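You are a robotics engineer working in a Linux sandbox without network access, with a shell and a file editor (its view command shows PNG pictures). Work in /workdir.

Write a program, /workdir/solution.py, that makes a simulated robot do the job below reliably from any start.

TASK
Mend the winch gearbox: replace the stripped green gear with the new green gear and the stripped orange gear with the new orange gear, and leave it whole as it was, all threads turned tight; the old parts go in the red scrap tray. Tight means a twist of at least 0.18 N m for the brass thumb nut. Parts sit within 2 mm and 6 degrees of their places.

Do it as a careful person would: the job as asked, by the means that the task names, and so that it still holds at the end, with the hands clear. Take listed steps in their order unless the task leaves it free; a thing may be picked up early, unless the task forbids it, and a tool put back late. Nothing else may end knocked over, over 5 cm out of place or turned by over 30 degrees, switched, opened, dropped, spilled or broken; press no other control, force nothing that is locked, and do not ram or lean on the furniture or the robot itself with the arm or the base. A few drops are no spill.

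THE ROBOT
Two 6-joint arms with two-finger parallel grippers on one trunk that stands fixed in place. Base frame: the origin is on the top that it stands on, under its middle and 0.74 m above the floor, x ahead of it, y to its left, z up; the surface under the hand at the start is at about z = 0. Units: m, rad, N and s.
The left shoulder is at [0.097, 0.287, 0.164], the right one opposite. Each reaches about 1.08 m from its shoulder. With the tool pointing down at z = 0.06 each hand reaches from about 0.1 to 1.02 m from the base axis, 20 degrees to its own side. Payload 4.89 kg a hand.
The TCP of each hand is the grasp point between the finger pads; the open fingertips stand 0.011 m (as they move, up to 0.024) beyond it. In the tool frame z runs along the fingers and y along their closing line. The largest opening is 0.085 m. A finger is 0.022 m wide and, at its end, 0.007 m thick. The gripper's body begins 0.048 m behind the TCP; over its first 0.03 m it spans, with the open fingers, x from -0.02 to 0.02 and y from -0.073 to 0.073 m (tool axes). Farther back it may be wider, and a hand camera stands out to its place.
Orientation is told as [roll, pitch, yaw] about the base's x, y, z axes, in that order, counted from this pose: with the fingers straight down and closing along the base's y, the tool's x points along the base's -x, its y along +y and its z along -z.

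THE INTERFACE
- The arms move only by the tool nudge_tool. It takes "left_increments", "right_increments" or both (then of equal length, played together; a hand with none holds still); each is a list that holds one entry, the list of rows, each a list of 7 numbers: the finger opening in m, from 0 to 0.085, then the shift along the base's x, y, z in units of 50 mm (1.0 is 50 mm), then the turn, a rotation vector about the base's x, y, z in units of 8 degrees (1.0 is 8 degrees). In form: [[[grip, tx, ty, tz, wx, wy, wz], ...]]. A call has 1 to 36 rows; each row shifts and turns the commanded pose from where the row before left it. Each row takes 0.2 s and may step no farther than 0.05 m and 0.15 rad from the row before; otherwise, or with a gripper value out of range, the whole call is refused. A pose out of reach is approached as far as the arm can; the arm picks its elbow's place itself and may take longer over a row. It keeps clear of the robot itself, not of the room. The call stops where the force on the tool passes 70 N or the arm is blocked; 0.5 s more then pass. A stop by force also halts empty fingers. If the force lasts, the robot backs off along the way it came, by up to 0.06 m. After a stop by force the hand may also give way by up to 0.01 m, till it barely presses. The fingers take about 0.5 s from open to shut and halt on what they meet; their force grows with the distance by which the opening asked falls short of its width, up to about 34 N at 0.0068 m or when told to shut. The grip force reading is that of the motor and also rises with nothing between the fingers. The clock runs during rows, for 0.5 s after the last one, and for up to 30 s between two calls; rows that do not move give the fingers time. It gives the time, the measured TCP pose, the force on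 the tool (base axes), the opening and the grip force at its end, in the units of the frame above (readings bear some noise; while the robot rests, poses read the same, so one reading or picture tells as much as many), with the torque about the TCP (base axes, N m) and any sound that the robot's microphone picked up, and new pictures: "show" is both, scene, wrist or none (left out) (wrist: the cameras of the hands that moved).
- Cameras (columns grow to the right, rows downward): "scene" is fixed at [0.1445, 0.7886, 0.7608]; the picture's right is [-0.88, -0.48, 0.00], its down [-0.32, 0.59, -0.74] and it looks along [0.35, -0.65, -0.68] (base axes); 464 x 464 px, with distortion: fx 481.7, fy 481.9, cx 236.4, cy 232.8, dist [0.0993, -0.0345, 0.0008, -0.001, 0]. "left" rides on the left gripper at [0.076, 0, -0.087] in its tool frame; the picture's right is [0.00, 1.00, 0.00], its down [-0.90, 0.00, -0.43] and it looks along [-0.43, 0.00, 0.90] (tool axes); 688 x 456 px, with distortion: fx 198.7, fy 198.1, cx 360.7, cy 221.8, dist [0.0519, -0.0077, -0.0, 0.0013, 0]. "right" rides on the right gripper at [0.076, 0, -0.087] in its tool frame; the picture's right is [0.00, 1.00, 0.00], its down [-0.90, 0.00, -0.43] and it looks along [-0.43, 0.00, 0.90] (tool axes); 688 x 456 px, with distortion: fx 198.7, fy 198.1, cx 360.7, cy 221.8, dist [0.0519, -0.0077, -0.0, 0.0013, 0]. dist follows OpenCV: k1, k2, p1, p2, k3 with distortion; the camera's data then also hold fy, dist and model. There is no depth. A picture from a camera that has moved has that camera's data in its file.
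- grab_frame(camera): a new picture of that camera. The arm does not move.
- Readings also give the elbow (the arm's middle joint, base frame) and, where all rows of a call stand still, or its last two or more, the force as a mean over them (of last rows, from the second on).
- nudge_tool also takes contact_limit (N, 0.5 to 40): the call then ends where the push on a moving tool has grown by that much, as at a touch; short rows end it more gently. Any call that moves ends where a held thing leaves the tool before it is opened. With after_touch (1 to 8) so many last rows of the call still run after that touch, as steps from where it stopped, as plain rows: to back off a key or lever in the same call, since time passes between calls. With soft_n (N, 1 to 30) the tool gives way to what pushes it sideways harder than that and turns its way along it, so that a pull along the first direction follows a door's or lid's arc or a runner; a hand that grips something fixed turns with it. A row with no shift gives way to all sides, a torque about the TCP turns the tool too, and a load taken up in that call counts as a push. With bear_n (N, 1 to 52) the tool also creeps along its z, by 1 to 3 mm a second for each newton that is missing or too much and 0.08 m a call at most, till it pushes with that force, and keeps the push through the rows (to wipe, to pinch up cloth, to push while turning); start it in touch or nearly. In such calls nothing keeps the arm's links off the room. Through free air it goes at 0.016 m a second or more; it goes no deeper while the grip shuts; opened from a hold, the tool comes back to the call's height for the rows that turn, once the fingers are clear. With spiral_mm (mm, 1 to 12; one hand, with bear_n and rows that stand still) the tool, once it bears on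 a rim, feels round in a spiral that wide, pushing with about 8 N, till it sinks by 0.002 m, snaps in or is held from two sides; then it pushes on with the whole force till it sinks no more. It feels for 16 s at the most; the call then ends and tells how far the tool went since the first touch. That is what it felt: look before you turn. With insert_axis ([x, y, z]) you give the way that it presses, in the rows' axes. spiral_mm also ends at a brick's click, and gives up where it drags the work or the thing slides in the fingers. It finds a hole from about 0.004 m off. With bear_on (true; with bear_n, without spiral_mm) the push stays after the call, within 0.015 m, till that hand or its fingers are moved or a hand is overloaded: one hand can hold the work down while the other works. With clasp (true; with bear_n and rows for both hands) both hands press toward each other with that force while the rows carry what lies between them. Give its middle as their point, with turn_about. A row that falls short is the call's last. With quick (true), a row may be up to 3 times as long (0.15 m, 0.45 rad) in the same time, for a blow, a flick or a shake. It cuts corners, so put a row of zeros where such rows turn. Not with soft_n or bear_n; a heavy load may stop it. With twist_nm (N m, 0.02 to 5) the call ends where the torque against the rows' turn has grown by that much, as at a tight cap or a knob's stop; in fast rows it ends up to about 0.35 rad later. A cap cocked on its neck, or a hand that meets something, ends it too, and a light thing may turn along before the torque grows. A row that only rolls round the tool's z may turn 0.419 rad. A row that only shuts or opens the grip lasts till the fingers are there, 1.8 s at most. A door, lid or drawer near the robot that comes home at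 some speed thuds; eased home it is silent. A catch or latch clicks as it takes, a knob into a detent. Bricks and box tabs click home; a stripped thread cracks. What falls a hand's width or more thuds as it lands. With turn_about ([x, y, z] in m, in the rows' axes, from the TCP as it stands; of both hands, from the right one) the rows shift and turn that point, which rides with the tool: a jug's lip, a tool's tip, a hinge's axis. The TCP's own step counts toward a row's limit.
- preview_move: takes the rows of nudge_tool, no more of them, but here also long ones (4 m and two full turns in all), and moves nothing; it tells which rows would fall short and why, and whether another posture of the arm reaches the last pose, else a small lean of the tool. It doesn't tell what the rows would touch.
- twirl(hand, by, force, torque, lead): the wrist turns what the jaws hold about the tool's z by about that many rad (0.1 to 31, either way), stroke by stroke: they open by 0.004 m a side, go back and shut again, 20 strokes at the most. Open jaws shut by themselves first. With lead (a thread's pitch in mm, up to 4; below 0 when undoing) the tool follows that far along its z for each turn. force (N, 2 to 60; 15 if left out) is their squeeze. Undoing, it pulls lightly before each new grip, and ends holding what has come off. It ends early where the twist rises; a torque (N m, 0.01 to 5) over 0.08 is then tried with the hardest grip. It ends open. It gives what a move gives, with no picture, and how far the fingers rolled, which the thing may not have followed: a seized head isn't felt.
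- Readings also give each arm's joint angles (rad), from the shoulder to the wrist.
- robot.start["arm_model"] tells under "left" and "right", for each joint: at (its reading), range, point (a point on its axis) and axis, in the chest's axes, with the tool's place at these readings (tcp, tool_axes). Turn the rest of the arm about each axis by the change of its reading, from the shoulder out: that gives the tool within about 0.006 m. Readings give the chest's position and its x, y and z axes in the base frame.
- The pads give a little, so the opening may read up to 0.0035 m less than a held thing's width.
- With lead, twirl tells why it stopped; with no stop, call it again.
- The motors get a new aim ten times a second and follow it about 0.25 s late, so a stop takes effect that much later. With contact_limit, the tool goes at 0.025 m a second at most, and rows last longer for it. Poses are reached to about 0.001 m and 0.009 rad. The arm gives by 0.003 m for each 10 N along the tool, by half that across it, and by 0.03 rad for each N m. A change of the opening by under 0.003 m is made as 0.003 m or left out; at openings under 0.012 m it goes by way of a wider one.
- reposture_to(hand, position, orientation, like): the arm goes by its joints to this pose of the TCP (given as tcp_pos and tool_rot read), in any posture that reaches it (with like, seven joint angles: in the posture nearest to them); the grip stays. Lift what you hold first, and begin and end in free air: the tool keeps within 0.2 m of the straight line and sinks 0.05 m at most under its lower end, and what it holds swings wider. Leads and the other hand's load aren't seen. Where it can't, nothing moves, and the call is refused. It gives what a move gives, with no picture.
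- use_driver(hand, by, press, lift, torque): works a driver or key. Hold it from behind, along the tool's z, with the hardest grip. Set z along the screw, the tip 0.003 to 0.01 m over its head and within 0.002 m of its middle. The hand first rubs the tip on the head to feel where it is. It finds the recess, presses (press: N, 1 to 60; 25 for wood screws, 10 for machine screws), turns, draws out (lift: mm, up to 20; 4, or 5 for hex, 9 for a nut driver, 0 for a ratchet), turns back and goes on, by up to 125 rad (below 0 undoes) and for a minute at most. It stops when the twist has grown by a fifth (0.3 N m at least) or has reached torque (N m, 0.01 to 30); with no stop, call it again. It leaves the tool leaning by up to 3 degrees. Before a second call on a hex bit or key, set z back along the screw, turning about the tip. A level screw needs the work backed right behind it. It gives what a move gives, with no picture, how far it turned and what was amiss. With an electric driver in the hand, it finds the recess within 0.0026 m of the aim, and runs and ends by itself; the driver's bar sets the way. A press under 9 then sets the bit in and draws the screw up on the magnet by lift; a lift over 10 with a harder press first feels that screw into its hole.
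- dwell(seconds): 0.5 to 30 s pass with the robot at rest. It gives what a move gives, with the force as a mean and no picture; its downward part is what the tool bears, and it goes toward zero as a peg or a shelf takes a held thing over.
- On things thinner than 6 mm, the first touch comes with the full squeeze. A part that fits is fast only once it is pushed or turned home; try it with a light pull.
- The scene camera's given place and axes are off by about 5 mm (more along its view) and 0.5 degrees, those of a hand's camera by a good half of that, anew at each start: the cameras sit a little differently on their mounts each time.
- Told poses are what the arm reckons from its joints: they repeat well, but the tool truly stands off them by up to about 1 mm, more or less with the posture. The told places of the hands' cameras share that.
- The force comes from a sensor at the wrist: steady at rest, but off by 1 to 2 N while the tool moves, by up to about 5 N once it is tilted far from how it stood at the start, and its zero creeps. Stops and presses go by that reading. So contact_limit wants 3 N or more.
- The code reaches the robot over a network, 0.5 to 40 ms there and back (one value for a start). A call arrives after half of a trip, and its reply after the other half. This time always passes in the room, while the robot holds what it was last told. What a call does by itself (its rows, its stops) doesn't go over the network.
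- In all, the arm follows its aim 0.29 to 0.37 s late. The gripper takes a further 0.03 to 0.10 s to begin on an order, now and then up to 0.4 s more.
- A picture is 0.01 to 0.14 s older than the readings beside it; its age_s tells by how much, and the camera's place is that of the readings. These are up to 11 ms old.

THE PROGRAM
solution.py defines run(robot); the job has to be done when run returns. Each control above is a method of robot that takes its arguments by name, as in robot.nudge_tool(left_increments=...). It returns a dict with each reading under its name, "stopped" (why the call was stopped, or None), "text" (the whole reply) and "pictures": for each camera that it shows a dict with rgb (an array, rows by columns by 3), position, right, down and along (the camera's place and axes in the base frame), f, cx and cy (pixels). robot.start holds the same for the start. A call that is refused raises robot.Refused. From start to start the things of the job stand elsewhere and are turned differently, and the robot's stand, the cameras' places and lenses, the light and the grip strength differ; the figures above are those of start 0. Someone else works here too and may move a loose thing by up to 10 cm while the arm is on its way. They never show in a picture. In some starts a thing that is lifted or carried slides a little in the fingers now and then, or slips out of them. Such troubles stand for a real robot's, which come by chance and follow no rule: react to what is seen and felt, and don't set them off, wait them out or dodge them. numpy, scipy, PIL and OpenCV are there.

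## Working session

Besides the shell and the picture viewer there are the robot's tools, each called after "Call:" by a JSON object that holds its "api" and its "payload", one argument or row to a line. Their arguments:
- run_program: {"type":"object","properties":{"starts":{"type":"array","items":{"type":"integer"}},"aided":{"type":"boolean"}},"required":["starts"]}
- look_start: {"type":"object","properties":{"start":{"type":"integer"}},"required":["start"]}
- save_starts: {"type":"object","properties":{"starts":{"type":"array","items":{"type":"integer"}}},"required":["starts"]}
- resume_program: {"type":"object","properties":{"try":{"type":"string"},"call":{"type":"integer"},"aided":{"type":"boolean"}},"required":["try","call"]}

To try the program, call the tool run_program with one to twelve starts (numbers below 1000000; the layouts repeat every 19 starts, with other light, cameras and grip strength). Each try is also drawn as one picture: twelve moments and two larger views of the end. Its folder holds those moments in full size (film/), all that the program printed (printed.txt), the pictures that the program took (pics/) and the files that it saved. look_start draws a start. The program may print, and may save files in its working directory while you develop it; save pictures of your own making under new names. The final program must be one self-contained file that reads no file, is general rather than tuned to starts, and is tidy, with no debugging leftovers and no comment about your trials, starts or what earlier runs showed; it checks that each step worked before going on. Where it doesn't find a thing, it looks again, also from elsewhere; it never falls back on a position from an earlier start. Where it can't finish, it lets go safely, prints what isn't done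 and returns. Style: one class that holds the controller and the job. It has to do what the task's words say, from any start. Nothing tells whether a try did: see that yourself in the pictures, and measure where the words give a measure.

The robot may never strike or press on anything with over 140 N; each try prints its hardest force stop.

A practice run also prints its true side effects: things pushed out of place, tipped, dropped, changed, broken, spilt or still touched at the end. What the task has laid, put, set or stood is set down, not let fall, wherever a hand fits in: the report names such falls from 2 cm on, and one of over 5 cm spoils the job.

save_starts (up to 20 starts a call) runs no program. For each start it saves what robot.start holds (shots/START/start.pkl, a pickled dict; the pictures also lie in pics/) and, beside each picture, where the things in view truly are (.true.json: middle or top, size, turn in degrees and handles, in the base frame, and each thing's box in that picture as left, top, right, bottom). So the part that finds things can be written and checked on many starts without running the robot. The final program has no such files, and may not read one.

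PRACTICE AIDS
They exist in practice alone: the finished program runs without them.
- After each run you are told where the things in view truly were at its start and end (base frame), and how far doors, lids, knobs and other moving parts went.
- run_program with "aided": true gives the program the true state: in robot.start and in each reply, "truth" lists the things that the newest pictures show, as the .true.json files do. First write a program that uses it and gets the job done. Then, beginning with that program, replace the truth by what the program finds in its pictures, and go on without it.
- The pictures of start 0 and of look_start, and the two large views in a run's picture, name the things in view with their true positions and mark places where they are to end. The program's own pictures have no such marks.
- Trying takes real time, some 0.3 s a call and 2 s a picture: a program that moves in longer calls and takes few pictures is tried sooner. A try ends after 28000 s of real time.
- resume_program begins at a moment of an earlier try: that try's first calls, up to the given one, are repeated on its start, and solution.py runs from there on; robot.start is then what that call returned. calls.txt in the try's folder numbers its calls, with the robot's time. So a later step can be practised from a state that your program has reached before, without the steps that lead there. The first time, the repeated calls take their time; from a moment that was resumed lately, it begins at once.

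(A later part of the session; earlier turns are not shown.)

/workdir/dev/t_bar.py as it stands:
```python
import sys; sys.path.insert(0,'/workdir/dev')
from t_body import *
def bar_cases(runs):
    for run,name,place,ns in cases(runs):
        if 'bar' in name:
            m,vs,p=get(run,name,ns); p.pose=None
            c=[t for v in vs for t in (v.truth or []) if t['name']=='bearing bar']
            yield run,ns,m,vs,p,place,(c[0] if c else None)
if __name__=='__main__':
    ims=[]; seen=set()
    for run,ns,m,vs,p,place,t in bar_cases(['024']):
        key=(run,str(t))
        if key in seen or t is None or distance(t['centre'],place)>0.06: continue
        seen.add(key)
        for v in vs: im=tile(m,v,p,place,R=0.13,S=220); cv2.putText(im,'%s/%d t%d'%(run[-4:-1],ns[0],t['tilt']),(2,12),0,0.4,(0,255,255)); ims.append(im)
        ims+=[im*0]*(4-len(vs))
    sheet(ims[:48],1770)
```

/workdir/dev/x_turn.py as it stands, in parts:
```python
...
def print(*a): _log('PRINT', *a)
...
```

```bash
cd /workdir; sed -n 820,1195p dev/main.py
```

```text
                    hand = (frame(at(*middle, leaning + way + turn)) @ frame([0, 0, 0, 0, share * limit, 0])
                            @ frame(at(z=-finger_tip(width) - 0.006)))
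                    merit = min(abs(share * limit) + back, tilt(wheel.pose)) if square else -np.cos(turn)
                    grips.append((merit, -share, self.raised(hand, wheel, width)))
        return [grip for *_, grip in sorted(grips, key=lambda grip: grip[:2], reverse=True)]

    @staticmethod
    def unrolled(bar):
        """The frame of the bar's middle without its roll, and that roll."""
        matrix = frame(bar.pose) @ frame(at(z=BAR_HALF[2]))
        roll = np.arctan2(matrix[2, 1], matrix[2, 2])
        return matrix @ frame([0, 0, 0, -roll, 0, 0]), roll

    def edge_grips(self, bar):
        """The hand's poses across the bar, clear of its handle."""
        level, _ = self.unrolled(bar)
        return [self.raised(level @ frame(at(x, 0, -finger_tip(0) - 0.002, turn)), bar, 0)
                for x in (0, -0.025) for turn in (0, np.pi)]

    def choose_grip(self, part, grips, opening, margins=(0.015, 0.005, 0, -0.004)):
        """The least crowded of the grips that are in reach and have not failed yet, or None."""
        def crowding(grip):
            return sum(self.clearance(grip, opening, margin, without=part) <= 0 for margin in margins)

        for grip in sorted(grips, key=crowding):
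            failed = any(distance(grip, other) < 0.005 and angle_between(grip, other) < 0.4 for other in self.failed_grips)
            if not failed and self.clearance(grip, opening, -0.004, without=part) > -0.04 and self.reachable(grip):
                return grip
        return None

    @staticmethod
    def drawn_back(grip, length):
        """The hand's pose, shifted up along its fingers."""
        return grip + at(*length * frame(grip)[:3, 2])

    def go_round(self, part, grip):
        """Lowers the open fingers to either side of the part."""
        if not self.move(self.drawn_back(grip, 0.02), contact_limit=8):
            self.move(grip, step=0.003, contact_limit=5)
        if self.tool()[2] > grip[2] + 0.003:
            self.failed_grips.append(grip)
            self.move(self.aim + at(z=0.03))
            raise InterruptedError(f"the fingers met something on their way down to {part.name}")

    def close_on(self, part, grip):
        self.set_grip(0.0)
        if abs(self.read("opening") - part.width) > 0.003:
            part.pose = None
            self.set_grip(part.width + 0.018)
            self.move(self.aim + at(z=0.03))
            raise InterruptedError(f"the fingers did not get hold of {part.name}")
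        hand = np.r_[grip[:2], self.tool()[2], grip[3:]]
        self.held, part.grasp = part, pose_of(np.linalg.inv(frame(hand)) @ frame(part.pose))

    def take(self, part, grip):
        self.go_round(part, grip)
        self.close_on(part, grip)

    def let_go(self):
        part, self.held = self.held, None
        part.pose = self.carried(part) * [1, 1, 1, 0, 0, 1]
        self.play([(self.aim + at(z=0.009 * abs(frame(self.aim)[2, 1])), part.width + 0.018)])
        self.move(self.aim + at(z=0.04))

    def pick_up(self, part):
        """Takes a loose part after a close look at it; where it has moved a little, that only corrects its pose."""
        grip = self.choose_grip(part, self.usual_grips(part), part.width + 0.02)
        if grip is None:
            too_near = distance(part.pose, FEET[self.hand]) < FOOT_ROOM + 0.02
            return self.fetch(part) if too_near else self.take_awkwardly(part)
        self.travel(grip + at(z=0.045), part.width + 0.02)
        expected = part.pose
        if not self.measure(self.look(), part):
            part.pose = None
            raise InterruptedError(f"{part.name} is no longer where it stood")
        if distance(part.pose, expected) < 0.01:
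            turn = grip[5] - (expected if part.kind == "bar" else part.pose)[5]
            self.take(part, self.holding(part, part.pose, turn))
            self.move(self.aim + at(z=0.02), step=0.02)

    def take_awkwardly(self, part):
        """Takes a part that has no usual grip; the hand then holds a stand-in, which is the part as it now hangs."""
        grips, span = (self.edge_grips(part), 0.03) if part.kind == "bar" else (self.rim_grips(part), 2 * part.half[0])
        grip = self.choose_grip(part, grips, span + 0.02, margins=(0.005, 0, -0.004))
        if grip is None:
            return self.fetch(part)
        self.travel(self.drawn_back(grip, 0.02) + at(z=0.06), span + 0.02)
        stand_in, part.pose = copy(part), None
        self.go_round(part, grip)
        self.set_grip(0.0)
        stand_in.width = max(self.read("opening"), 2 * BAR_HALF[2])
        if part.kind == "bar":
            level, roll = self.unrolled(stand_in)
            roll = np.pi * (np.sign(roll) / 2 if stand_in.width < span / 2 else round(roll / np.pi))
            stand_in.pose = pose_of(level @ frame([0, 0, 0, roll, 0, 0]) @ frame(at(z=-BAR_HALF[2])))
        elif abs(frame(grip)[:3, 1] @ frame(stand_in.pose)[:3, 2]) > 0.22 or abs(stand_in.width - span) > 0.003:
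            upright = at(*stand_in.pose[:3], grip[5])
            stand_in.body, stand_in.pose = apply(np.linalg.inv(frame(upright)) @ frame(stand_in.pose), part.body), upright
        self.close_on(stand_in, grip)
        self.move(self.drawn_back(self.aim, 0.02), step=0.02)

    def turn_up(self, part):
        """Sets the stand-in down in the open, as nearly upright as the hand can lean, and sees how the part then lies."""
        stand_in, grasp = self.held, frame(self.held.grasp)
        ends = ([-SIDE_LEAN, 0], [SIDE_LEAN, 0]) if part.kind == "bar" else np.outer(LEANS, [0, 1])
        lean = min((frame([0, 0, 0, *lean, 0]) for lean in np.linspace(*ends, 31)), key=lambda lean: tilt(pose_of(lean @ grasp)))
        lean[2, 3] = 0.001 - min(apply(lean, hand_body(stand_in.width + gap, stand_in))[:, 2].min() for gap in (0, 0.02))
        self.put_aside(stand_in, lean @ self.squared_grasp(stand_in), rooms=(0.1, 0.06, 0.025))
        self.move(self.aim + at(z=0.03))
        if self.examine(part, stand_in.pose) and part.kind == "nut":
            seen, left = frame(part.pose), frame(stand_in.pose)
            if abs(seen[2, 2]) < 0.3 and seen[:3, 2] @ left[:3, 2] < -0.7:  # on its side, a nut looks alike both ways round
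                part.pose = pose_of(seen @ frame([0, 0, 0.02, np.pi, 0, 0]))

    def fetch(self, part):
        """Has the right hand lay a part where the left one reaches it."""
        if self.hand == "right":
            raise RuntimeError(f"neither hand can get at {part.name}")
        self.change_to("right")
        self.transfer(part, self.lay_aside)
        self.change_to("left")

    def lift_off(self, part):
        """Draws a part off its pin."""
        if part.kind == "nut":
            self.unscrew(part)
        else:
            self.take(part, self.holding(part, part.pose))
        if self.touch(part.pin_top + 0.004 - self.carried(part)[2], force=10):
            self.touch(part.pose[2] - self.carried(part)[2])
            self.let_go()
            raise InterruptedError(f"{part.name} did not come off")

    def transfer(self, part, put):
        """Takes the part from wherever it is and puts it somewhere, starting anew where that goes wrong."""
        for _ in range(16):
            try:
                if self.held is part:
                    return put(part)
                if self.held:
                    self.turn_up(part)
                    continue
                if self.on_pin(part):
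                    self.measure_on_pin(part)
                if part.pose is None:
                    self.locate(part)
                if self.on_pin(part):
                    self.lift_off(part)
                elif self.overturned(part, part.pose):
                    self.take_awkwardly(part)
                else:
                    self.pick_up(part)
            except InterruptedError as trouble:
                print(f"Trying again: {trouble}.")
        raise RuntimeError(f"{part.name} could not be moved")

    def set_down(self, part, pose):
        """Lowers the held part until it touches; lets go and says so if that is at the pose's height."""
        self.travel(self.carrying(part, pose + at(z=0.03)))
        self.touch(-0.04, force=4)
        if self.carried(part)[2] > pose[2] + 0.006:
            self.move(self.aim + at(z=0.03), step=0.02)
            return False
        self.let_go()
        part.pose[2:5] = pose[2:5]
        return True

    def free_spots(self, part, lying, room):
        """Poses for the held part on the bare table, with some room around and within reach, the nearest first."""
        here = self.carried(part)
        places = grid(np.arange(0.15, self.wall - 0.2, 0.01), np.arange(-0.3, 0.5, 0.01)).reshape(-1, 3)
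        for place in sorted(places, key=lambda place: distance(place, here)):
            pose = pose_of(frame(at(*place, self.seat(part)[5])) @ lying)
            grip, points = self.carrying(part, pose), apply(frame(pose), part.body) * [1, 1, 0]
            if (all(distance(grip, FEET[hand]) > FOOT_ROOM + 0.02 for hand in ("left", self.hand))
                    and all(distance(pose, taken) > 0.05 for taken in self.taken_spots)
                    and not self.ground(points, room).any()
                    and self.clearance(grip, part.width + 0.02, 0.015) > 0
                    and self.shows(self.overview, points[None], "wood").mean() > 0.9
                    and self.reachable(grip)):
                yield pose

    def put_aside(self, part, lying=np.eye(4), rooms=(0.025,)):
        pose = next((pose for room in rooms for pose in self.free_spots(part, lying, room)), None)
        if pose is None:
            raise RuntimeError(f"there is no room to lay {part.name} aside")
        if not self.set_down(part, pose):
            self.taken_spots.append(pose)
            raise InterruptedError(f"something lies where {part.name} was to be laid")

    def lay_aside(self, part):
        self.inspect(part)
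        self.put_aside(part)
        self.measure(self.look(), part)

    def free_slots(self, part):
        """Places in the tray's own frame that are empty and in reach, the nearest to the arm first."""
        x, y = TRAY_HALF - 0.014 - part.half
        slots = grid(np.linspace(-x, x, 9), np.linspace(-y, y, 3), TRAY_FLOOR).reshape(-1, 3)
        for slot in sorted(slots, key=lambda slot: distance(apply(frame(self.tray), slot), FEET[self.hand])):
            pose = at(*apply(frame(self.tray), slot), self.seat(part)[5])
            if all(distance(slot, taken) > 0.058 for taken in self.taken_slots) and self.reachable(self.carrying(part, pose)):
                yield slot, pose

    def scrap(self, part):
        """Sets the held part down in the tray."""
        for _ in range(4):
            slot, pose = next(self.free_slots(part), (None, None))
            if slot is None:
                raise RuntimeError("there is no room within reach in the tray")
            self.travel(self.carrying(part, pose + at(z=0.045)))
            if not self.find_tray(self.look()) and not any(self.find_tray(view) for view in self.look_out()):
                raise RuntimeError("the tray was not found")
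            if distance(apply(frame(self.tray), slot), pose) < 0.02:
                break
        stands = self.set_down(part, at(*apply(frame(self.tray), slot), pose[5]))
        self.taken_slots.append(slot)
        if not stands:
            raise InterruptedError(f"something lies where {part.name} was to go")

    def fit_on(self, part):
        """Puts the held part on its pin, brings it home and checks that it is."""
        start = at(spin=STROKE / 2 * (part.kind == "nut"))
        self.travel(self.carrying(part, self.seat(part, part.pin_top + 0.01) + start))
        self.inspect(part)
        self.move(self.carrying(part, self.seat(part, part.pin_top + 0.004) + start))
        self.slide_down(part, THREAD_TOP if part.kind == "nut" else part.seat[2])
        if part.kind == "nut":
            self.screw_on(part)
        else:
            self.let_go()
        if not self.at_home(part):
            raise InterruptedError(f"{part.name} is not in its place")

    def slide_down(self, part, foot):
        """Feels the held part down its pin to a height, turning a gear until its teeth mesh."""
        way, idle_twist, height = 1, self.read("moment")[2], np.inf
        for attempt in range(14):
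            self.touch(foot - 0.002 - self.carried(part)[2], force=6)
            before, height = height, self.carried(part)[2]
            if height < foot + (0.004 if height > before - 0.0005 else 0.0015):
                return
            if height > part.pin_top - 0.002:
                if attempt >= 2:
                    break
                if part.kind != "bar":
                    self.move(self.aim, self.aim, bear_n=6, spiral_mm=3)
                    continue
            meshing = part.kind == "gear" and height < foot + 0.01
            self.move(self.aim + at(spin=0.04 * way * meshing), self.aim + at(spin=0.04 * way * meshing), bear_n=5)
            if way * (self.read("moment")[2] - idle_twist) < -0.05:
                way = -way
        self.touch(part.pin_top + 0.01 - self.carried(part)[2], force=15)
        raise InterruptedError(f"{part.name} did not go down its pin")

    # ---- Threads ----

    def nut_grip(self, nut, foot, turn):
        return self.holding(nut, self.seat(nut, np.clip(foot, nut.seat[2], THREAD_TOP)), turn)

    def wind(self, nut, start, end):
        """Turns the nut stroke by stroke from one height toward another; downward, only until it resists."""
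        way, loose = np.sign(end - start), nut.width + 0.006
        squeeze = 0.0 if way > 0 else nut.width - 0.005
        idle = self.read("moment")[2]
        for foot in np.arange(start, end, way * STROKE_RISE):
            begin = self.nut_grip(nut, foot, -way * STROKE / 2)
            back = [(self.aim, loose), (np.r_[begin[:5], self.aim[5]], loose), (begin, loose), (begin, squeeze)]
            if self.play(back, turn=0.4) or self.move(self.aim + way * at(z=STROKE_RISE, spin=STROKE), turn=0.4):
                self.set_grip(loose)
                self.move(self.aim + at(z=0.03))
                raise InterruptedError(f"the fingers met something at {nut.name}")
            if way < 0 and self.read("moment")[2] - idle > 0.08:
                break
        self.set_grip(loose)

    def unscrew(self, nut):
        """Winds the nut to the end of its thread and takes hold of it."""
        self.go_round(nut, self.nut_grip(nut, nut.pose[2], 0))
        self.wind(nut, nut.pose[2], THREAD_TOP + 0.0005)
        nut.pose = self.seat(nut, THREAD_TOP)
        grip = self.nut_grip(nut, THREAD_TOP, 0)
        self.move(grip)
        self.close_on(nut, grip)

    def screw_on(self, nut):
        """Starts the held nut on its thread, winds it down and tightens it."""
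        self.move(self.carrying(nut, self.seat(nut, self.carried(nut)[2]) - at(spin=STROKE / 2)), turn=0.18, bear_n=5)
        self.held, nut.pose = None, self.seat(nut, THREAD_TOP)
        self.set_grip(nut.width + 0.006)
        self.wind(nut, THREAD_TOP - STROKE_RISE, nut.seat[2] - 0.001)
        self.move(self.aim + at(z=0.03))
        if not self.at_home(nut):
            raise InterruptedError(f"{nut.name} did not run down its thread")
        self.tighten(nut)

    def tighten(self, nut):
        """Turns the nut on in small steps, with the hardest grip, until the wrist feels enough twist."""
        grip, most = self.nut_grip(nut, nut.seat[2], STROKE / 2), 0.0
        self.move(grip + at(z=0.02))
        for _ in range(4):
            self.move(grip)
            idle = self.read("moment")[2]
            self.set_grip(0.0)
            while most < WANTED_TWIST and self.aim[5] > grip[5] - STROKE:
                self.move(self.aim + at(spin=-0.025))
                most = max(most, self.read("moment")[2] - idle)
            self.set_grip(nut.width + 0.006)
            if most >= ENOUGH_TWIST:
                self.move(self.aim + at(z=0.03))
                return
        raise RuntimeError(f"{nut.name} took a twist of only {most:.2f} N m")

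    # ---- The job ----

    def survey(self):
        """Clears the arms off the work, calibrates the left camera and finds all that the job needs."""
        for hand in SIDES:
            self.take_hand(hand)
            self.move(np.r_[self.aim[:2], LOOKOUTS[0][2:3], self.aim[3:]])
        if self.move(*self.swing()):
            raise RuntimeError("the right arm is blocked")
        self.take_hand("left")
        self.overview = self.first_look()
        self.wall = TABLE[self.shows(self.overview, TABLE, "wood").mean(1) > 0.1, 0, 0].max()
        self.gearbox = frame(self.calibrate(self.overview, CLOSED_GEARBOX))
        for part in (*self.nuts, self.bar, self.blue, *self.old_gears):
            part.pose = self.seat(part)
        self.find_leaflet(self.overview)
        if not self.find_tray(self.overview) and not any(self.find_tray(view) for view in self.look_out()):
            raise RuntimeError("the tray was not found")
        for gear in self.new_gears:
            gear.pose = next(self.spots(self.overview, gear), None)
            if gear.pose is None and not self.search(gear):
                raise RuntimeError(f"{gear.name} was not found")

    def check(self):
        """Looks the finished work over from above."""
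        view = next(self.look_out())
        self.find_tray(view)
        for gear in self.old_gears:
            if not any(self.in_tray(pose) for pose in self.spots(view, gear)):
                print(f"{gear.name} is not seen in the tray")

    def withdraw(self):
        """Sets down what is still held and lifts the hand clear."""
        try:
            if self.held:
                self.transfer(self.held, self.lay_aside)
            self.move(self.aim + at(z=0.05))
            self.travel(LOOKOUTS[0], WIDE_OPEN)
        except (InterruptedError, RuntimeError, self.robot.Refused) as trouble:
            print(f"The hand could not be taken clear: {trouble}.")

    def steps(self):
        moves = [("take off", part, self.lay_aside) for part in (*self.nuts, self.bar, self.blue)]
        moves += [("scrap", gear, self.scrap) for gear in self.old_gears]
        moves += [("fit", part, self.fit_on) for part in (*self.new_gears, self.blue, self.bar, *self.nuts)]
        return [("find the things", self.survey, ()),
                *((f"{verb} {part.name}", self.transfer, (part, put)) for verb, part, put in moves),
                ("check the work", self.check, ())]

    def run(self):
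        steps = self.steps()
        for number, (_, action, arguments) in enumerate(steps):
            try:
                action(*arguments)
            except (InterruptedError, RuntimeError, self.robot.Refused) as trouble:
                print(f"Stopped: {trouble}. Not done: {', '.join(step[0] for step in steps[number:])}.")
                self.withdraw()
                return
        print("The gearbox is mended.")


def run(robot):
    GearboxMender(robot).run()
```

```bash
cd /workdir; cat dev/rec.py; cat dev/seg.sh; ls runs | tail -15; cat dev/x_turn.py
```

```text
# ======== DEV RECORDER (not part of the final program) ========
import pickle as _pk, traceback as _tb, time as _time
np.set_printoptions(precision=4, suppress=True, linewidth=250)
_LOG = open('log.txt', 'w')
def _log(*a): _LOG.write(" ".join(map(str, a)) + "\n"); _LOG.flush()
def _p(p): return 'None' if p is None else '[%.1f %.1f %.1f | %.1f %.1f %.1f]' % (*(np.asarray(p[:3]) * 1e3), *np.degrees(p[3:6]))
class _Rob:
    def __init__(s, r): s.r = r; s.start = r.start; s.Refused = r.Refused; s.n = 0; s.truth = {}; s.stops = 0; s.clock = 0
    def __getattr__(s, name):
        f = getattr(s.r, name)
        def call(**k):
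            s.n += 1
            try: r = f(**k)
            except s.Refused as e: _log('REFUSED', name, e, k); raise
            if name == 'preview_move':
                if 'every row is in reach' not in r: _log('  #%d preview NO' % s.n, r['text'][:200].replace('\n', ' '))
                return r
            if name == 'grab_frame':
                s.lastpic = r
                for t in r.get('truth', []):
                    key = t['name']; c = t.get('centre') or t.get('top')
                    if 'maze' in key.lower(): continue
                    val = (c, t.get('yaw'), t.get('tilt'), t.get('foot_top_z'))
                    old = s.truth.setdefault(key, [])
                    if val not in old[-2:] or (val != old[-1] and 'nut' not in key): old.append(val); _log('      T', key, *val)
                return r
            h = 'left' if 'left_increments' in k or k.get('hand') == 'left' else 'right'
            rows = k.get(h + '_increments', [[]])[0]; s.clock = r['clock']
            extra = {a: b for a, b in r.items() if not (a.startswith(('left_', 'right_', 'chest', 'stopped')) or a in ('text', 'clock', 'pictures', 'truth') or 'joints allow' in a)}
            _log('  #%d t=%.1f' % (s.n, r['clock']), h[0], 'n%d' % len(rows), ' '.join('%s=%s' % (a[:6], b) for a, b in k.items() if 'incre' not in a), _p(np.r_[r[h + '_tcp_pos'], r[h + '_tool_rot']]), 'F', r[h + '_contact_force'], 'Mz', r[h + '_moment'][2], 'op', r[h + '_opening'], r[h + '_grasp_force'], 'STOP ' + r['stopped'][:120] if r['stopped'] else '', extra or '')
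            return r
        return call
class _Dev(GearboxMender):
    nv = 0
    def look(s):
        v = super().look(); s.nv += 1
        _log('    VIEW %d' % s.nv)
        _pk.dump(dict(lens=v.lens, hand=v.hand, opening=v.opening, mount=v.camera.mount, white=v.camera.white, truth=s.robot.lastpic.get('truth'), which=s.hand, gearbox=s.gearbox, leaflet=s.leaflet, tray=s.tray, held=s.held and s.held.name, parts={p.name: (p.pose, p.grasp) for p in s.parts}), open('v%03d.pkl' % s.nv, 'wb'))
        return v
    def play(s, w, *a, **k):
        r = super().play(w, *a, **k); m = s.tool() - w[-1][0]
        if not r and 'bear_n' not in k: s.misses.append((s.robot.n, *m, *s.read('contact_force'), s.robot.stops))
        else: s.robot.stops += 1
        return r
    misses = []
    def scan(s, *a, **k):
        t = _time.process_time(); r = super().scan(*a, **k); _log('      scan n%d %.2f' % (len(a[1]), r[0]), _p(r[1]), 'cpu %.1f' % (_time.process_time() - t)); return r
    def fit(s, *a, **k):
        r = super().fit(*a, **k); _log('      fit n%d %.2f' % (len(a[1]), r[0]), _p(r[1])); return r
    def fit_body(s, *a, **k):
        t = _time.process_time(); r = super().fit_body(*a, **k); _log('      fit_body %.2f' % r[0], _p(r[1]), 'tilt %.0f' % (np.degrees(tilt(r[1])) if r[1] is not None else -1), 'cpu %.1f' % (_time.process_time() - t)); return r
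    def fit_bar(s, *a, **k):
        t = _time.process_time(); r = super().fit_bar(*a, **k); _log('      fit_bar %.2f' % r[0], _p(r[1]), 'tilt %.0f' % np.degrees(tilt(r[1])), 'cpu %.1f' % (_time.process_time() - t)); return r
def _wrap(name):
    f = getattr(GearboxMender, name)
    def g(s, *a, **k):
        _log('>', name, *[getattr(x, 'name', getattr(x, '__name__', None)) or (_p(x) if np.shape(x) == (6,) else x if isinstance(x, (str, float)) else '') for x in a], '(call %d)' % s.robot.n)
        try: r = f(s, *a, **k)
        except (InterruptedError, RuntimeError) as e: _log('<!', name, repr(e)); raise
        if name in ('examine', 'inspect', 'measure_on_pin', 'measure'):
            p = [x for x in a if hasattr(x, 'grasp')][0]; _log('<', name, r if isinstance(r, (bool, np.bool_)) else '', _p(p.grasp if name == 'inspect' else p.pose))
        return r
    g.__name__ = name
    setattr(_Dev, name, g)
for _n in 'survey calibrate change_to find_tray locate examine take_awkwardly turn_up search measure measure_on_pin inspect close_on let_go pick_up fetch lift_off transfer set_down lay_aside scrap fit_on slide_down unscrew screw_on tighten check withdraw'.split() + globals().get('_MORE', []):
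    if hasattr(GearboxMender, _n): _wrap(_n)
def run(robot):
    r = _Rob(robot)
    try: _Dev(r).run()
    except Exception: _log(_tb.format_exc()); print(_tb.format_exc()[-1500:])
    np.save('misses.npy', np.array(_Dev.misses))
    print('clock', r.clock, 'calls', r.n)
#!/bin/sh
# seg.sh RUN from to [pattern]
awk -v a=$2 -v b=$3 '/^  #[0-9]+ /{n=substr($1,2)+0} n>=a&&n<=b' /workdir/runs/$1/log.txt | grep "${4:-^[<>]\|fit_body\|STOP}" | sed 's/ *STOP stopped in row/ STOP/; s/(left hand): //' | cut -c1-${5:-140} | uniq
028_start155
028_start159
029_start146
030_start160
030_start161
030_start162
030_start163
030_start164
030_start165
031_start163
031_start164
031_start165
031_start166
031_start167
031_start168

# ======== DEV: tumble parts and recover them ========
def _seed(robot): return int(robot.start['pictures']['left']['rgb'].astype(int).sum())
def _tname(part): return {'nut': 'brass thumb nut', 'bar': 'bearing bar'}.get(part.kind) or ('' if part.sound else 'stripped ') + part.colour + ' gear'
class _Turn(_Dev):
    ROUNDS = {'nut': 4, 'bar': 0, 'gear': 2}
    def tumble(s, part):
        for _ in range(20):
            xy = s.rng.uniform([-0.16, -0.08], [0.16, 0.09]); big = part.kind != 'bar'
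            pose = pose_of(s.gearbox @ frame([*xy, 0, 0, s.rng.uniform(-0.4, 0.4) * big, np.pi + s.rng.uniform(-1, 1) * (1 if big else 0.3)]))
            pose[2] = 0.1; pose[2] += max(0.02 - s.clearance(pose, part.width + 0.02, 0.015, part), 0)
            if s.reachable(pose): break
        s.travel(pose); s.held = None; part.pose = None; s.set_grip(part.width + 0.012); s.robot.dwell(seconds=2)
    def state(s, part):
        t = [t for t in s.robot.lastpic.get('truth') or [] if t['name'] == _tname(part)]
        return ' '.join('%s t%s z%s' % (np.round(apply(np.linalg.inv(s.gearbox), x['centre'])[:2] * 1e3), x['tilt'], x['foot_top_z']) for x in t)
    def run(s):
        s.survey()
        for part in (*s.nuts, s.bar, s.blue, *s.old_gears, *s.new_gears):
            if not part.sound:
                s.transfer(part, s.scrap); continue
            if part.kind == 'bar': s.transfer(part, s.lay_aside)
            for k in range(s.ROUNDS[part.kind]):
                before, c0, n0 = '?', s.nv, s.robot.n
                try:
                    s.transfer(part, s.tumble)
                    s.move(s.aim + at(z=0.05)); s.travel(LOOKOUTS[0], WIDE_OPEN); s.look(); before = s.state(part); n0, c0 = s.robot.n, s.nv
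                    s.transfer(part, s.lay_aside)
                    _log('RESULT ok', part.name, 'view', c0, 'call', n0, '+%d' % (s.robot.n - n0), before, '=>', s.state(part))
                except (RuntimeError, InterruptedError) as e:
                    _log('RESULT FAIL', part.name, 'view', c0, 'call', n0, before, e)
                    if s.held: s.held = None; s.set_grip(WIDE_OPEN)
                    if s.hand == 'right': s.move(s.aim + at(z=0.05)); s.change_to('left')
                    part.pose = None; break
def print(*a): _log('PRINT', *a)
def run(robot):
    r = _Rob(robot); m = _Turn(r); m.rng = np.random.default_rng(_seed(robot))
    try: m.run()
    except Exception: _log(_tb.format_exc()); print(_tb.format_exc()[-1500:])
```

```bash
cd /workdir; dev/seg.sh 031_start166 213 330 '' 210 | head -120
```

```text
> measure_on_pin the first nut (call 214)
< measure_on_pin False None
> search the first nut (call 217)
> examine the first nut [222.0 -232.1 0.0 | 0.0 0.0 0.0] (call 220)
      fit_body 0.94 [221.9 -233.9 14.7 | 158.2 85.8 -63.0] tilt 180 cpu 0.7
< examine True [221.9 -233.9 14.7 | 158.2 85.8 -63.0]
> take_awkwardly the first nut (call 237)
> close_on the first nut [223.7 -241.2 27.6 | 24.5 5.9 103.5] (call 244)
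> turn_up the first nut (call 246)
> set_down the first nut [180.0 161.7 15.8 | -100.8 0.1 -90.0] (call 247)
  #250 t=455.6 l n14 contac=4 [178.9 149.9 25.3 | 0.2 53.7 -89.8] F [-0.6, 0.1, 0.3] Mz 0.0 op 0.0256 35.8 STOP 13 the force on the tool changed by as much as was asked; the commanded pose now lies on the 
> let_go (call 250)
> examine the first nut [178.9 161.5 15.8 | -100.8 0.1 73.4] (call 253)
      fit_body 0.93 [180.8 177.2 11.4 | 84.1 -2.6 -2.2] tilt 84 cpu 0.6
< examine True [180.8 177.2 11.4 | 84.1 -2.6 -2.2]
> take_awkwardly the first nut (call 265)
> close_on the first nut [180.5 167.2 30.2 | 0.0 0.0 -91.8] (call 271)
  #273 t=493.5 l n2  [181.0 168.1 50.4 | -0.1 0.3 -91.7] F [-0.1, 0.1, 0.1] Mz -0.01 op 0.0 29.4 STOP 2 the held thing left the tool; the commanded pose is now the measured one 
<! take_awkwardly InterruptedError('the first nut slipped out of the fingers')
> locate the first nut (call 273)
> measure_on_pin the first nut (call 274)
< measure_on_pin False None
> search the first nut (call 277)
> examine the first nut [183.7 192.6 0.0 | 0.0 0.0 0.0] (call 280)
      fit_body 0.96 [183.3 194.7 14.6 | 160.2 -82.0 65.8] tilt 180 cpu 0.6
< examine True [183.3 194.7 14.6 | 160.2 -82.0 65.8]
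> take_awkwardly the first nut (call 292)
> fetch the first nut (call 292)
> change_to right (call 292)
> calibrate   (call 298)
> transfer the first nut lay_aside (call 313)
> take_awkwardly the first nut (call 313)
  #317 t=575.6 r n8 contac=5 [162.6 164.8 38.8 | -0.2 54.0 -102.0] F [-0.3, -1.6, -1.3] Mz -0.01 op 0.0452 0.1 STOP 3 (right hand): the arm was blocked (forearm on something outside); the commanded pose is now 
<! take_awkwardly InterruptedError('the fingers met something on their way down to the first nut')
> locate the first nut (call 318)
> measure_on_pin the first nut (call 319)
< measure_on_pin False None
> search the first nut (call 322)
> examine the first nut [185.3 192.9 0.0 | 0.0 0.0 0.0] (call 325)
```

```bash
cd /workdir; dev/seg.sh 031_start166 325 460 '' 230 | head -70; echo; grep -n "^  #3[3-5][0-9] " runs/031_start166/log.txt | cut -c1-260 | head -30
```

```text
      fit_body 1.00 [184.7 194.3 14.6 | 18.8 179.0 168.0] tilt 180 cpu 0.6
< examine True [184.7 194.3 14.6 | 18.8 179.0 168.0]
> take_awkwardly the first nut (call 342)
> close_on the first nut [198.9 192.8 24.3 | 5.6 53.7 -6.0] (call 347)
> turn_up the first nut (call 349)
> set_down the first nut [320.0 270.1 13.1 | 90.0 -0.0 -90.0] (call 350)
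  #352 t=641.7 r n14 contac=4 [321.1 279.3 27.5 | 0.1 -35.9 -90.0] F [0.0, 1.4, 0.7] Mz 0.04 op 0.026 35.7 STOP 13 (right hand): the force on the tool changed by as much as was asked; the commanded pose now lies on th {'hardest pr
> let_go (call 352)
> examine the first nut [321.1 269.4 13.1 | 90.0 -0.0 84.1] (call 355)
      fit_body 0.91 [322.9 250.6 12.0 | -89.9 4.8 -3.9] tilt 90 cpu 0.6
< examine True [322.9 250.6 12.0 | -89.9 4.8 -3.9]
> take_awkwardly the first nut (call 373)
> close_on the first nut [323.0 253.1 28.0 | 25.2 -1.3 86.9] (call 378)
> turn_up the first nut (call 380)
> set_down the first nut [180.0 162.9 3.5 | -10.8 0.0 -90.0] (call 381)
  #382 t=699.8 r n32  [219.1 175.8 55.2 | 37.7 31.1 -34.5] F [-0.5, -1.3, -2.4] Mz -0.09 op 0.0256 35.1 STOP 26 (right hand): the arm was blocked (forearm on something outside); the commanded pose is now the measur {'the right for
<! set_down InterruptedError('the hand did not get to where it was sent')
<! turn_up InterruptedError('the hand did not get to where it was sent')
> turn_up the first nut (call 382)
> set_down the first nut [180.0 162.9 3.5 | -10.8 0.0 -90.0] (call 383)
  #384 t=702.7 r n10  [216.0 176.5 61.3 | 36.6 34.6 -38.4] F [0.3, -1.8, -1.4] Mz -0.01 op 0.0256 35.8 STOP 4 (right hand): the arm was blocked (forearm on something outside); the commanded pose is now the measure {'the right fore
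<! set_down InterruptedError('the hand did not get to where it was sent')
<! turn_up InterruptedError('the hand did not get to where it was sent')
> turn_up the first nut (call 384)
> set_down the first nut [180.0 162.9 3.5 | -10.8 0.0 -90.0] (call 385)
  #386 t=705.6 r n9  [215.7 178.4 65.3 | 36.4 36.3 -40.1] F [-0.5, -1.6, -1.3] Mz -0.09 op 0.0256 35.3 STOP 4 (right hand): the arm was blocked (forearm on something outside); the commanded pose is now the measure {'the right fore
<! set_down InterruptedError('the hand did not get to where it was sent')
<! turn_up InterruptedError('the hand did not get to where it was sent')
> turn_up the first nut (call 386)
> set_down the first nut [180.0 162.9 3.5 | -10.8 0.0 -90.0] (call 387)
  #388 t=708.4 r n9  [216.2 179.0 67.2 | 36.4 37.0 -40.7] F [-0.1, -1.7, -1.9] Mz -0.04 op 0.0256 35.6 STOP 3 (right hand): the arm was blocked (forearm on something outside); the commanded pose is now the measure {'the right fore
<! set_down InterruptedError('the hand did not get to where it was sent')
<! turn_up InterruptedError('the hand did not get to where it was sent')
> turn_up the first nut (call 388)
> set_down the first nut [180.0 162.9 3.5 | -10.8 0.0 -90.0] (call 389)
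  #390 t=711.2 r n8  [216.5 180.6 71.1 | 36.6 38.0 -41.5] F [-0.1, -1.5, -1.8] Mz -0.04 op 0.0256 35.4 STOP 3 (right hand): the arm was blocked (forearm on something outside); the commanded pose is now the measure {'the right fore
<! set_down InterruptedError('the hand did not get to where it was sent')
<! turn_up InterruptedError('the hand did not get to where it was sent')
> turn_up the first nut (call 390)
> set_down the first nut [180.0 162.9 3.5 | -10.8 0.0 -90.0] (call 391)
  #392 t=714.1 r n8  [217.4 181.7 73.9 | 36.7 38.8 -42.4] F [-0.9, -2.1, -1.6] Mz -0.12 op 0.0256 35.6 STOP 3 (right hand): the arm was blocked (forearm on something outside); the commanded pose is now the measure {'the right fore
<! set_down InterruptedError('the hand did not get to where it was sent')
<! turn_up InterruptedError('the hand did not get to where it was sent')
> turn_up the first nut (call 392)
> set_down the first nut [180.0 162.9 3.5 | -10.8 0.0 -90.0] (call 393)
  #394 t=717.1 r n9  [218.3 182.7 76.6 | 37.1 39.3 -42.7] F [-0.3, -2.1, -2.2] Mz -0.05 op 0.0256 35.5 STOP 4 (right hand): the arm was blocked (forearm on something outside); the commanded pose is now the measure {'the right fore
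<! set_down InterruptedError('the hand did not get to where it was sent')
<! turn_up InterruptedError('the hand did not get to where it was sent')
> turn_up the first nut (call 394)
> set_down the first nut [180.0 162.9 3.5 | -10.8 0.0 -90.0] (call 395)
  #396 t=720.1 r n9  [218.4 183.4 78.7 | 37.3 39.8 -42.9] F [-0.6, -1.8, -1.8] Mz -0.09 op 0.0256 36.2 STOP 3 (right hand): the arm was blocked (forearm on something outside); the commanded pose is now the measure {'the right fore
<! set_down InterruptedError('the hand did not get to where it was sent')
<! turn_up InterruptedError('the hand did not get to where it was sent')
> turn_up the first nut (call 396)
> set_down the first nut [180.0 162.9 3.5 | -10.8 0.0 -90.0] (call 397)
  #398 t=723.0 r n9  [218.4 184.3 80.8 | 37.5 40.4 -43.0] F [-0.5, -1.3, -1.4] Mz -0.07 op 0.0256 35.5 STOP 3 (right hand): the arm was blocked (forearm on something outside); the commanded pose is now the measure {'the right fore
<! set_down InterruptedError('the hand did not get to where it was sent')
<! turn_up InterruptedError('the hand did not get to where it was sent')
> turn_up the first nut (call 398)
> set_down the first nut [180.0 162.9 3.5 | -10.8 0.0 -90.0] (call 399)
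  #400 t=725.9 r n9  [218.1 185.0 83.0 | 37.8 40.9 -43.1] F [0.1, -0.6, -2.1] Mz -0.02 op 0.0256 36.0 STOP 3 (right hand): the arm was blocked (forearm on something outside); the commanded pose is now the measure {'the right forea
<! set_down InterruptedError('the hand did not get to where it was sent')
<! turn_up InterruptedError('the hand did not get to where it was sent')
> turn_up the first nut (call 400)
> set_down the first nut [180.0 162.9 3.5 | -10.8 0.0 -90.0] (call 401)
  #402 t=728.8 r n9  [218.0 185.9 85.0 | 38.0 41.4 -43.2] F [-0.8, -1.8, -2.7] Mz -0.11 op 0.0256 35.3 STOP 3 (right hand): the arm was blocked (forearm on something outside); the commanded pose is now the measure {'the right fore
<! set_down InterruptedError('the hand did not get to where it was sent')
<! turn_up InterruptedError('the hand did not get to where it was sent')
> turn_up the first nut (call 402)
> set_down the first nut [180.0 162.9 3.5 | -10.8 0.0 -90.0] (call 403)

456:  #331 t=603.5 r n36  [126.1 262.1 144.7 | -0.1 -0.1 -11.2] F [0.3, 0.6, -0.5] Mz 0.0 op 0.0852 0.0  {'hardest press of base, trunk or arm so far': '48 N', 'stops so far': 1}
457:  #332 t=605.4 r n6  [110.9 264.6 151.8 | -0.1 -0.1 -44.8] F [0.0, -0.5, -0.7] Mz 0.01 op 0.0852 0.1  {'hardest press of base, trunk or arm so far': '48 N', 'stops so far': 1}
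458:  #333 t=606.3 r n1  [110.9 264.6 151.8 | -0.1 -0.1 -44.8] F [-0.5, -0.3, -0.5] Mz 0.01 op 0.0852 0.1  {'hardest press of base, trunk or arm so far': '48 N', 'stops so far': 1}
460:  #336 t=610.3 r n16  [110.5 119.4 150.1 | -0.2 0.0 44.9] F [-0.7, -1.1, -0.6] Mz 0.01 op 0.0852 0.1  {'hardest press of base, trunk or arm so far': '48 N', 'stops so far': 1}
461:  #337 t=611.2 r n1  [110.4 119.5 150.1 | -0.2 0.1 44.8] F [-0.7, -0.7, -1.1] Mz 0.01 op 0.0852 0.1  {'hardest press of base, trunk or arm so far': '48 N', 'stops so far': 1}
463:  #340 t=615.2 r n16  [234.6 143.2 100.0 | -0.1 0.0 134.9] F [0.1, 0.2, -0.6] Mz 0.0 op 0.0852 0.1  {'hardest press of base, trunk or arm so far': '48 N', 'stops so far': 1}
464:  #341 t=616.1 r n1  [234.6 143.2 100.1 | -0.2 0.0 134.8] F [-0.1, 0.2, -0.1] Mz 0.02 op 0.0852 0.0  {'hardest press of base, trunk or arm so far': '48 N', 'stops so far': 1}
470:  #344 t=624.1 r n31  [214.8 192.7 96.8 | 0.2 54.2 -5.8] F [-1.4, 1.1, 0.2] Mz 0.08 op 0.0452 0.0  {'hardest press of base, trunk or arm so far': '48 N', 'stops so far': 1}
471:  #345 t=627.2 r n2 contac=8 [214.8 192.6 36.8 | 0.2 54.2 -5.8] F [-2.5, 2.2, -0.3] Mz 0.22 op 0.0452 0.0  {'hardest press of base, trunk or arm so far': '48 N', 'stops so far': 1}
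472:  #346 t=629.3 r n7 contac=5 [198.7 193.3 24.5 | 0.2 54.2 -5.8] F [-2.2, 1.5, -0.6] Mz 0.13 op 0.0452 0.1  {'hardest press of base, trunk or arm so far': '48 N', 'stops so far': 1}
473:  #347 t=630.6 r n1  [198.5 193.3 24.5 | -0.1 53.9 -6.0] F [-3.0, 0.5, -0.5] Mz 0.02 op 0.026 35.8  {'hardest press of base, trunk or arm so far': '48 N', 'stops so far': 1}
475:  #348 t=631.5 r n1  [198.5 193.3 24.5 | -0.1 53.9 -6.0] F [-2.8, 0.7, -0.4] Mz 0.04 op 0.026 36.1  {'hardest press of base, trunk or arm so far': '48 N', 'stops so far': 1}
476:  #349 t=632.6 r n2  [215.0 191.8 36.9 | -0.1 53.9 -6.0] F [-2.5, 2.2, 0.0] Mz 0.2 op 0.026 36.1  {'hardest press of base, trunk or arm so far': '48 N', 'stops so far': 1}
479:  #351 t=638.6 r n25  [320.4 278.7 57.5 | 0.2 -35.9 -90.0] F [-0.7, 0.7, -0.9] Mz 0.08 op 0.026 35.7  {'hardest press of base, trunk or arm so far': '48 N', 'stops so far': 1}
480:  #352 t=641.7 r n14 contac=4 [321.1 279.3 27.5 | 0.1 -35.9 -90.0] F [0.0, 1.4, 0.7] Mz 0.04 op 0.026 35.7 STOP stopped in row 13 (right hand): the force on the tool changed by as much as was asked; the commanded pose now lies on th {'hardest press of base
482:  #353 t=642.9 r n1  [321.1 279.2 27.4 | 0.1 -35.9 -90.0] F [0.0, 1.1, 0.0] Mz 0.04 op 0.0436 0.1  {'hardest press of base, trunk or arm so far': '48 N', 'stops so far': 1}
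483:  #354 t=644.0 r n2  [320.2 278.8 67.7 | 0.1 -35.8 -90.0] F [0.4, 0.3, 0.1] Mz 0.0 op 0.0436 0.0  {'hardest press of base, trunk or arm so far': '48 N', 'stops so far': 1}
484:  #355 t=644.9 r n1  [320.6 279.6 97.1 | 0.1 -35.8 -90.0] F [0.2, 1.2, -0.4] Mz 0.02 op 0.0436 0.2  {'hardest press of base, trunk or arm so far': '48 N', 'stops so far': 1}
486:  #357 t=652.9 r n36  [355.5 307.0 101.2 | 6.1 9.5 122.4] F [0.4, 0.2, 0.8] Mz -0.02 op 0.0852 0.1  {'hardest press of base, trunk or arm so far': '48 N', 'stops so far': 1}
487:  #358 t=657.2 r n18  [372.5 321.1 102.2 | 0.0 -0.4 -135.1] F [-0.6, -0.2, -0.4] Mz 0.0 op 0.0852 0.0  {'hardest press of base, trunk or arm so far': '48 N', 'stops so far': 1}
488:  #359 t=658.1 r n1  [372.5 321.1 102.2 | 0.0 -0.4 -135.1] F [-0.3, 0.1, 0.0] Mz -0.01 op 0.0852 0.1  {'hardest press of base, trunk or arm so far': '48 N', 'stops so far': 1}
```

```bash
cd /workdir; dev/seg.sh 031_start165 1079 1250 '' 200 | head -70; echo ------; dev/seg.sh 031_start168 255 700 '^[<]\|fit_body\|STOP\|RESULT\|> take_aw\|> fetch\|> pick' 170 | head -90
```

```text
> measure_on_pin the second nut (call 1080)
< measure_on_pin False None
> search the second nut (call 1083)
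> examine the second nut [288.3 -93.9 0.0 | 0.0 0.0 0.0] (call 1086)
      fit_body 0.58 [288.8 -96.5 18.1 | -157.4 -31.8 153.9] tilt 161 cpu 0.6
< examine True [288.8 -96.5 18.1 | -157.4 -31.8 153.9]
> take_awkwardly the second nut (call 1103)
  #1108 t=1132.2 l n7 contac=5 [288.3 -93.9 32.4 | 0.0 0.0 86.4] F [0.5, 1.5, 0.2] Mz -0.03 op 0.0452 0.3 STOP 7 the force on the tool changed by as much as was asked; the commanded pose now lies on t
<! take_awkwardly InterruptedError('the fingers met something on their way down to the second nut')
> locate the second nut (call 1109)
> measure_on_pin the second nut (call 1110)
< measure_on_pin False None
> search the second nut (call 1113)
> examine the second nut [288.8 -94.4 0.0 | 0.0 0.0 0.0] (call 1116)
      fit_body 0.68 [288.7 -96.9 18.2 | -159.0 -9.0 -124.3] tilt 159 cpu 0.6
< examine True [288.7 -96.9 18.2 | -159.0 -9.0 -124.3]
> take_awkwardly the second nut (call 1133)
  #1137 t=1183.1 l n7 contac=5 [288.9 -94.3 32.5 | 0.1 -0.1 -86.8] F [0.7, 1.7, 0.2] Mz -0.06 op 0.0452 0.0 STOP 7 the force on the tool changed by as much as was asked; the commanded pose now lies on
<! take_awkwardly InterruptedError('the fingers met something on their way down to the second nut')
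> locate the second nut (call 1138)
> measure_on_pin the second nut (call 1139)
< measure_on_pin False None
> search the second nut (call 1142)
> examine the second nut [288.1 -93.8 0.0 | 0.0 0.0 0.0] (call 1145)
      fit_body 0.73 [288.7 -96.7 18.1 | -157.3 -31.6 153.9] tilt 160 cpu 0.6
< examine True [288.7 -96.7 18.1 | -157.3 -31.6 153.9]
> take_awkwardly the second nut (call 1162)
  #1166 t=1229.3 l n7 contac=5 [285.3 -78.7 44.2 | 0.0 -25.1 -78.4] F [-1.3, 2.1, -0.1] Mz 0.01 op 0.0452 0.0 STOP 3 the force on the tool changed by as much as was asked; the commanded pose now lies 
<! take_awkwardly InterruptedError('the fingers met something on their way down to the second nut')
> locate the second nut (call 1167)
> measure_on_pin the second nut (call 1168)
< measure_on_pin False None
> search the second nut (call 1171)
> examine the second nut [288.7 -93.6 0.0 | 0.0 0.0 0.0] (call 1174)
      fit_body 0.64 [288.6 -96.4 17.9 | -159.2 -32.0 -105.4] tilt 162 cpu 0.6
< examine True [288.6 -96.4 17.9 | -159.2 -32.0 -105.4]
> take_awkwardly the second nut (call 1191)
  #1195 t=1281.5 l n2 contac=8 [284.8 -70.7 48.6 | -0.2 37.7 101.2] F [-0.3, 1.7, 0.5] Mz -0.01 op 0.0452 0.8 STOP 2 the force on the tool changed by as much as was asked; the commanded pose now lies 
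<! take_awkwardly InterruptedError('the fingers met something on their way down to the second nut')
> locate the second nut (call 1196)
> measure_on_pin the second nut (call 1197)
< measure_on_pin False None
> search the second nut (call 1200)
> examine the second nut [288.4 -94.0 0.0 | 0.0 0.0 0.0] (call 1203)
      fit_body 0.66 [288.5 -96.7 18.3 | -158.7 -8.2 115.4] tilt 159 cpu 0.6
< examine True [288.5 -96.7 18.3 | -158.7 -8.2 115.4]
> take_awkwardly the second nut (call 1220)
  #1224 t=1338.1 l n2 contac=8 [289.0 -80.2 67.7 | 0.1 21.6 93.1] F [-0.2, -1.7, 0.3] Mz 0.06 op 0.044 0.0 STOP 2 the force on the tool changed by as much as was asked; the commanded pose now lies on 
<! take_awkwardly InterruptedError('the fingers met something on their way down to the second nut')
> locate the second nut (call 1225)
> measure_on_pin the second nut (call 1226)
< measure_on_pin False None
> search the second nut (call 1229)
> examine the second nut [288.3 -93.8 0.0 | 0.0 0.0 0.0] (call 1232)
      fit_body 0.69 [288.5 -97.2 18.5 | -156.4 -11.1 116.6] tilt 157 cpu 0.5
< examine True [288.5 -97.2 18.5 | -156.4 -11.1 116.6]
> take_awkwardly the second nut (call 1249)
------
< measure True [359.7 340.1 0.0 | 0.0 0.0 0.1]
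  #265 t=428.6 l n24  [382.1 222.1 46.3 | 0.4 -5.6 -92.3] F [0.2, -0.2, 0.2] Mz 0.01 op 0.0 29.0 STOP 12 the held thing left the tool; the commanded pose is now the measu
< measure_on_pin False None
      fit_body 0.81 [387.2 245.7 18.8 | -136.8 -75.8 -180.0] tilt 156 cpu 0.5
< examine True [387.2 245.7 18.8 | -136.8 -75.8 -180.0]
> take_awkwardly the first nut (call 288)
  #300 t=482.4 l n14 contac=4 [370.9 319.8 24.7 | 0.1 53.9 -90.0] F [2.1, -0.3, -0.5] Mz 0.25 op 0.0264 36.4 STOP 13 the force on the tool changed by as much as was asked
      fit_body 1.00 [372.9 321.4 14.6 | 30.9 -177.3 79.7] tilt 180 cpu 0.7
< examine True [372.9 321.4 14.6 | 30.9 -177.3 79.7]
> take_awkwardly the first nut (call 319)
  #474 t=537.4 l n14 contac=4 [501.1 300.0 28.2 | -0.3 -36.1 -89.8] F [-0.7, 1.0, 1.2] Mz 0.11 op 0.026 35.6 STOP 12 the force on the tool changed by as much as was asked
      fit_body 0.76 [510.4 271.8 12.0 | -89.9 -3.8 3.0] tilt 90 cpu 0.7
< examine True [510.4 271.8 12.0 | -89.9 -3.8 3.0]
> take_awkwardly the first nut (call 493)
  #504 t=585.6 l n14 contac=4 [369.8 330.9 23.0 | -0.1 54.2 -90.1] F [2.2, -0.1, 0.5] Mz 0.25 op 0.0253 35.7 STOP 13 the force on the tool changed by as much as was asked
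      fit_body 0.83 [370.6 348.5 18.5 | 154.7 -28.3 -18.6] tilt 157 cpu 0.5
< examine True [370.6 348.5 18.5 | 154.7 -28.3 -18.6]
> take_awkwardly the first nut (call 523)
  #534 t=635.0 l n14 contac=4 [370.2 349.1 26.2 | -0.1 -35.8 -89.9] F [-1.1, 0.7, -0.2] Mz 0.13 op 0.0253 32.1 STOP 13 the force on the tool changed by as much as was ask
      fit_body 0.99 [369.3 343.4 14.8 | 114.5 -138.9 -101.0] tilt 180 cpu 0.6
< examine True [369.3 343.4 14.8 | 114.5 -138.9 -101.0]
> take_awkwardly the first nut (call 553)
  #566 t=682.3 l n20  [369.2 350.1 58.0 | 0.1 -36.2 -90.0] F [-1.1, 0.6, 0.0] Mz 0.09 op 0.0 28.7 STOP 20 the held thing left the tool; the commanded pose is now the meas
<! set_down InterruptedError('the first nut slipped out of the fingers')
<! turn_up InterruptedError('the first nut slipped out of the fingers')
< measure_on_pin False None
      fit_body 1.00 [369.8 314.7 14.7 | -91.1 -155.3 -120.8] tilt 180 cpu 0.6
< examine True [369.8 314.7 14.7 | -91.1 -155.3 -120.8]
> take_awkwardly the first nut (call 589)
  #600 t=737.0 l n14 contac=4 [371.7 351.0 27.3 | -0.3 -36.1 -89.6] F [-0.9, 1.2, 0.5] Mz 0.13 op 0.0253 35.4 STOP 13 the force on the tool changed by as much as was aske
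      fit_body 0.80 [369.0 322.3 11.9 | -89.8 -5.7 4.6] tilt 90 cpu 0.7
< examine True [369.0 322.3 11.9 | -89.8 -5.7 4.6]
> take_awkwardly the first nut (call 619)
  #629 t=782.5 l n14 contac=4 [369.1 331.0 23.2 | 0.0 53.9 -89.9] F [1.9, -0.2, 1.1] Mz 0.21 op 0.026 35.8 STOP 13 the force on the tool changed by as much as was asked; 
      fit_body 0.96 [369.2 344.7 -0.7 | 0.0 -0.0 0.0] tilt 0 cpu 0.6
< examine True [368.8 344.7 0.0 | 0.0 0.0 0.0]
<! transfer RuntimeError('the first nut could not be moved')
RESULT FAIL the first nut view 36 call 255 ? the first nut could not be moved
< measure_on_pin True [329.8 -104.8 71.0 | -0.0 0.0 -90.1]
```

```bash
cd /workdir; grep -l "not seen in the tray" runs/*/printed.txt | head -20; echo; grep -l "gearbox is mended" runs/*/printed.txt | wc -l; python3 - <<'E'
import glob,re
ok=bad=0
for f in sorted(glob.glob('/workdir/runs/0[12]*/log.txt')):
    L=[l for l in open(f) if l[0] in '<>']
    for i,l in enumerate(L):
        if l.startswith('> measure ') and L[i-1].startswith('> let_go'):
            if 'True' in L[i+1]: ok+=1
            else: bad+=1; print(f,l.strip(),L[i+1].strip())
print(ok,bad)
E
```

```text
runs/017_start103/printed.txt
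runs/017_start105/printed.txt
runs/017_start106/printed.txt
runs/017_start108/printed.txt
runs/017_start110/printed.txt

49
434 0
```

```bash
cd /workdir; sed -n 1,40p dev/t_bar2.py; ls runs | grep -c .; ls runs | cut -c1-3 | uniq -c | tr '\n' ' '
```

```text
import sys; sys.path.insert(0,'/workdir/dev')
from t_bar import *
from multiprocessing import Pool
def one(c):
    run,name,place,ns=c; m,vs,p=get(run,name,ns); p.pose=None; m.look_round=lambda *_:vs
    c=[t for v in vs for t in (v.truth or []) if t['name']==tname(p)]
    t=min(c,key=lambda t:distance(t['centre'],place)) if c else None
    near=t is not None and distance(t['centre'],place)<(0.08 if p.kind=='bar' else 0.04)
    b=[]; qs=[]; f=m.fit; fb=m.fit_bar if p.kind=='bar' else m.fit_body
    def fit(*a,**kw): r=f(*a,**kw); qs.append(r[0]); return r
    def fitb(*a): r=fb(*a); b.append('%.2f t%.0f'%(r[0],np.degrees(tilt(r[1])) if r[1] is not None else -1)); return r
    m.fit=fit; m.fit_body=m.fit_bar=fitb; ok=m.examine(p,place); n=len(m.phases(p,place))
    if ok: c=apply(frame(p.pose),[0,0,p.body[:,2].max()/2]); tl=np.degrees(tilt(p.pose))
    good=(not ok and not near) or (ok and near and np.linalg.norm(c-t['centre'])<0.006 and abs(tl-t['tilt'])<(8 if t['tilt']<40 else 20))
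    return good,'%s %s/%d n%d %s %s %s %s | %s'%('  ' if good else '!!',run[:3]+run[9:-1],ns[0],len(ns),name[4:],b[:1],['%.2f'%max(qs[i:i+n]) for i in range(0,len(qs),n)],'%s t%.0f'%(np.round(c*1e3),tl) if ok else 'NO',t and ('near' if near else 'far',np.round(np.array(t['centre'])*1e3).tolist(),t['tilt']))
if __name__=='__main__':
    cs=[c for c in cases(sys.argv[2:]) if ('bar' in c[1])==(sys.argv[1]=='bar')]
    rs=Pool(2).map(one,cs)
    for g,l in rs:
        if not g: print(l)
    print(sum(g for g,_ in rs),'of',len(rs)); open('/tmp/all.txt','w').write('\n'.join(l for _,l in rs))
139
      1 002       1 003       1 004       1 005       1 006       1 007       1 008       1 009       1 010       1 011       6 012       1 013      12 014       1 015      12 016      12 017       4 018       3 019       3 020       6 021      12 022       8 023       6 024       6 025       6 026       6 027      12 028       1 029       6 030       6 031 
```

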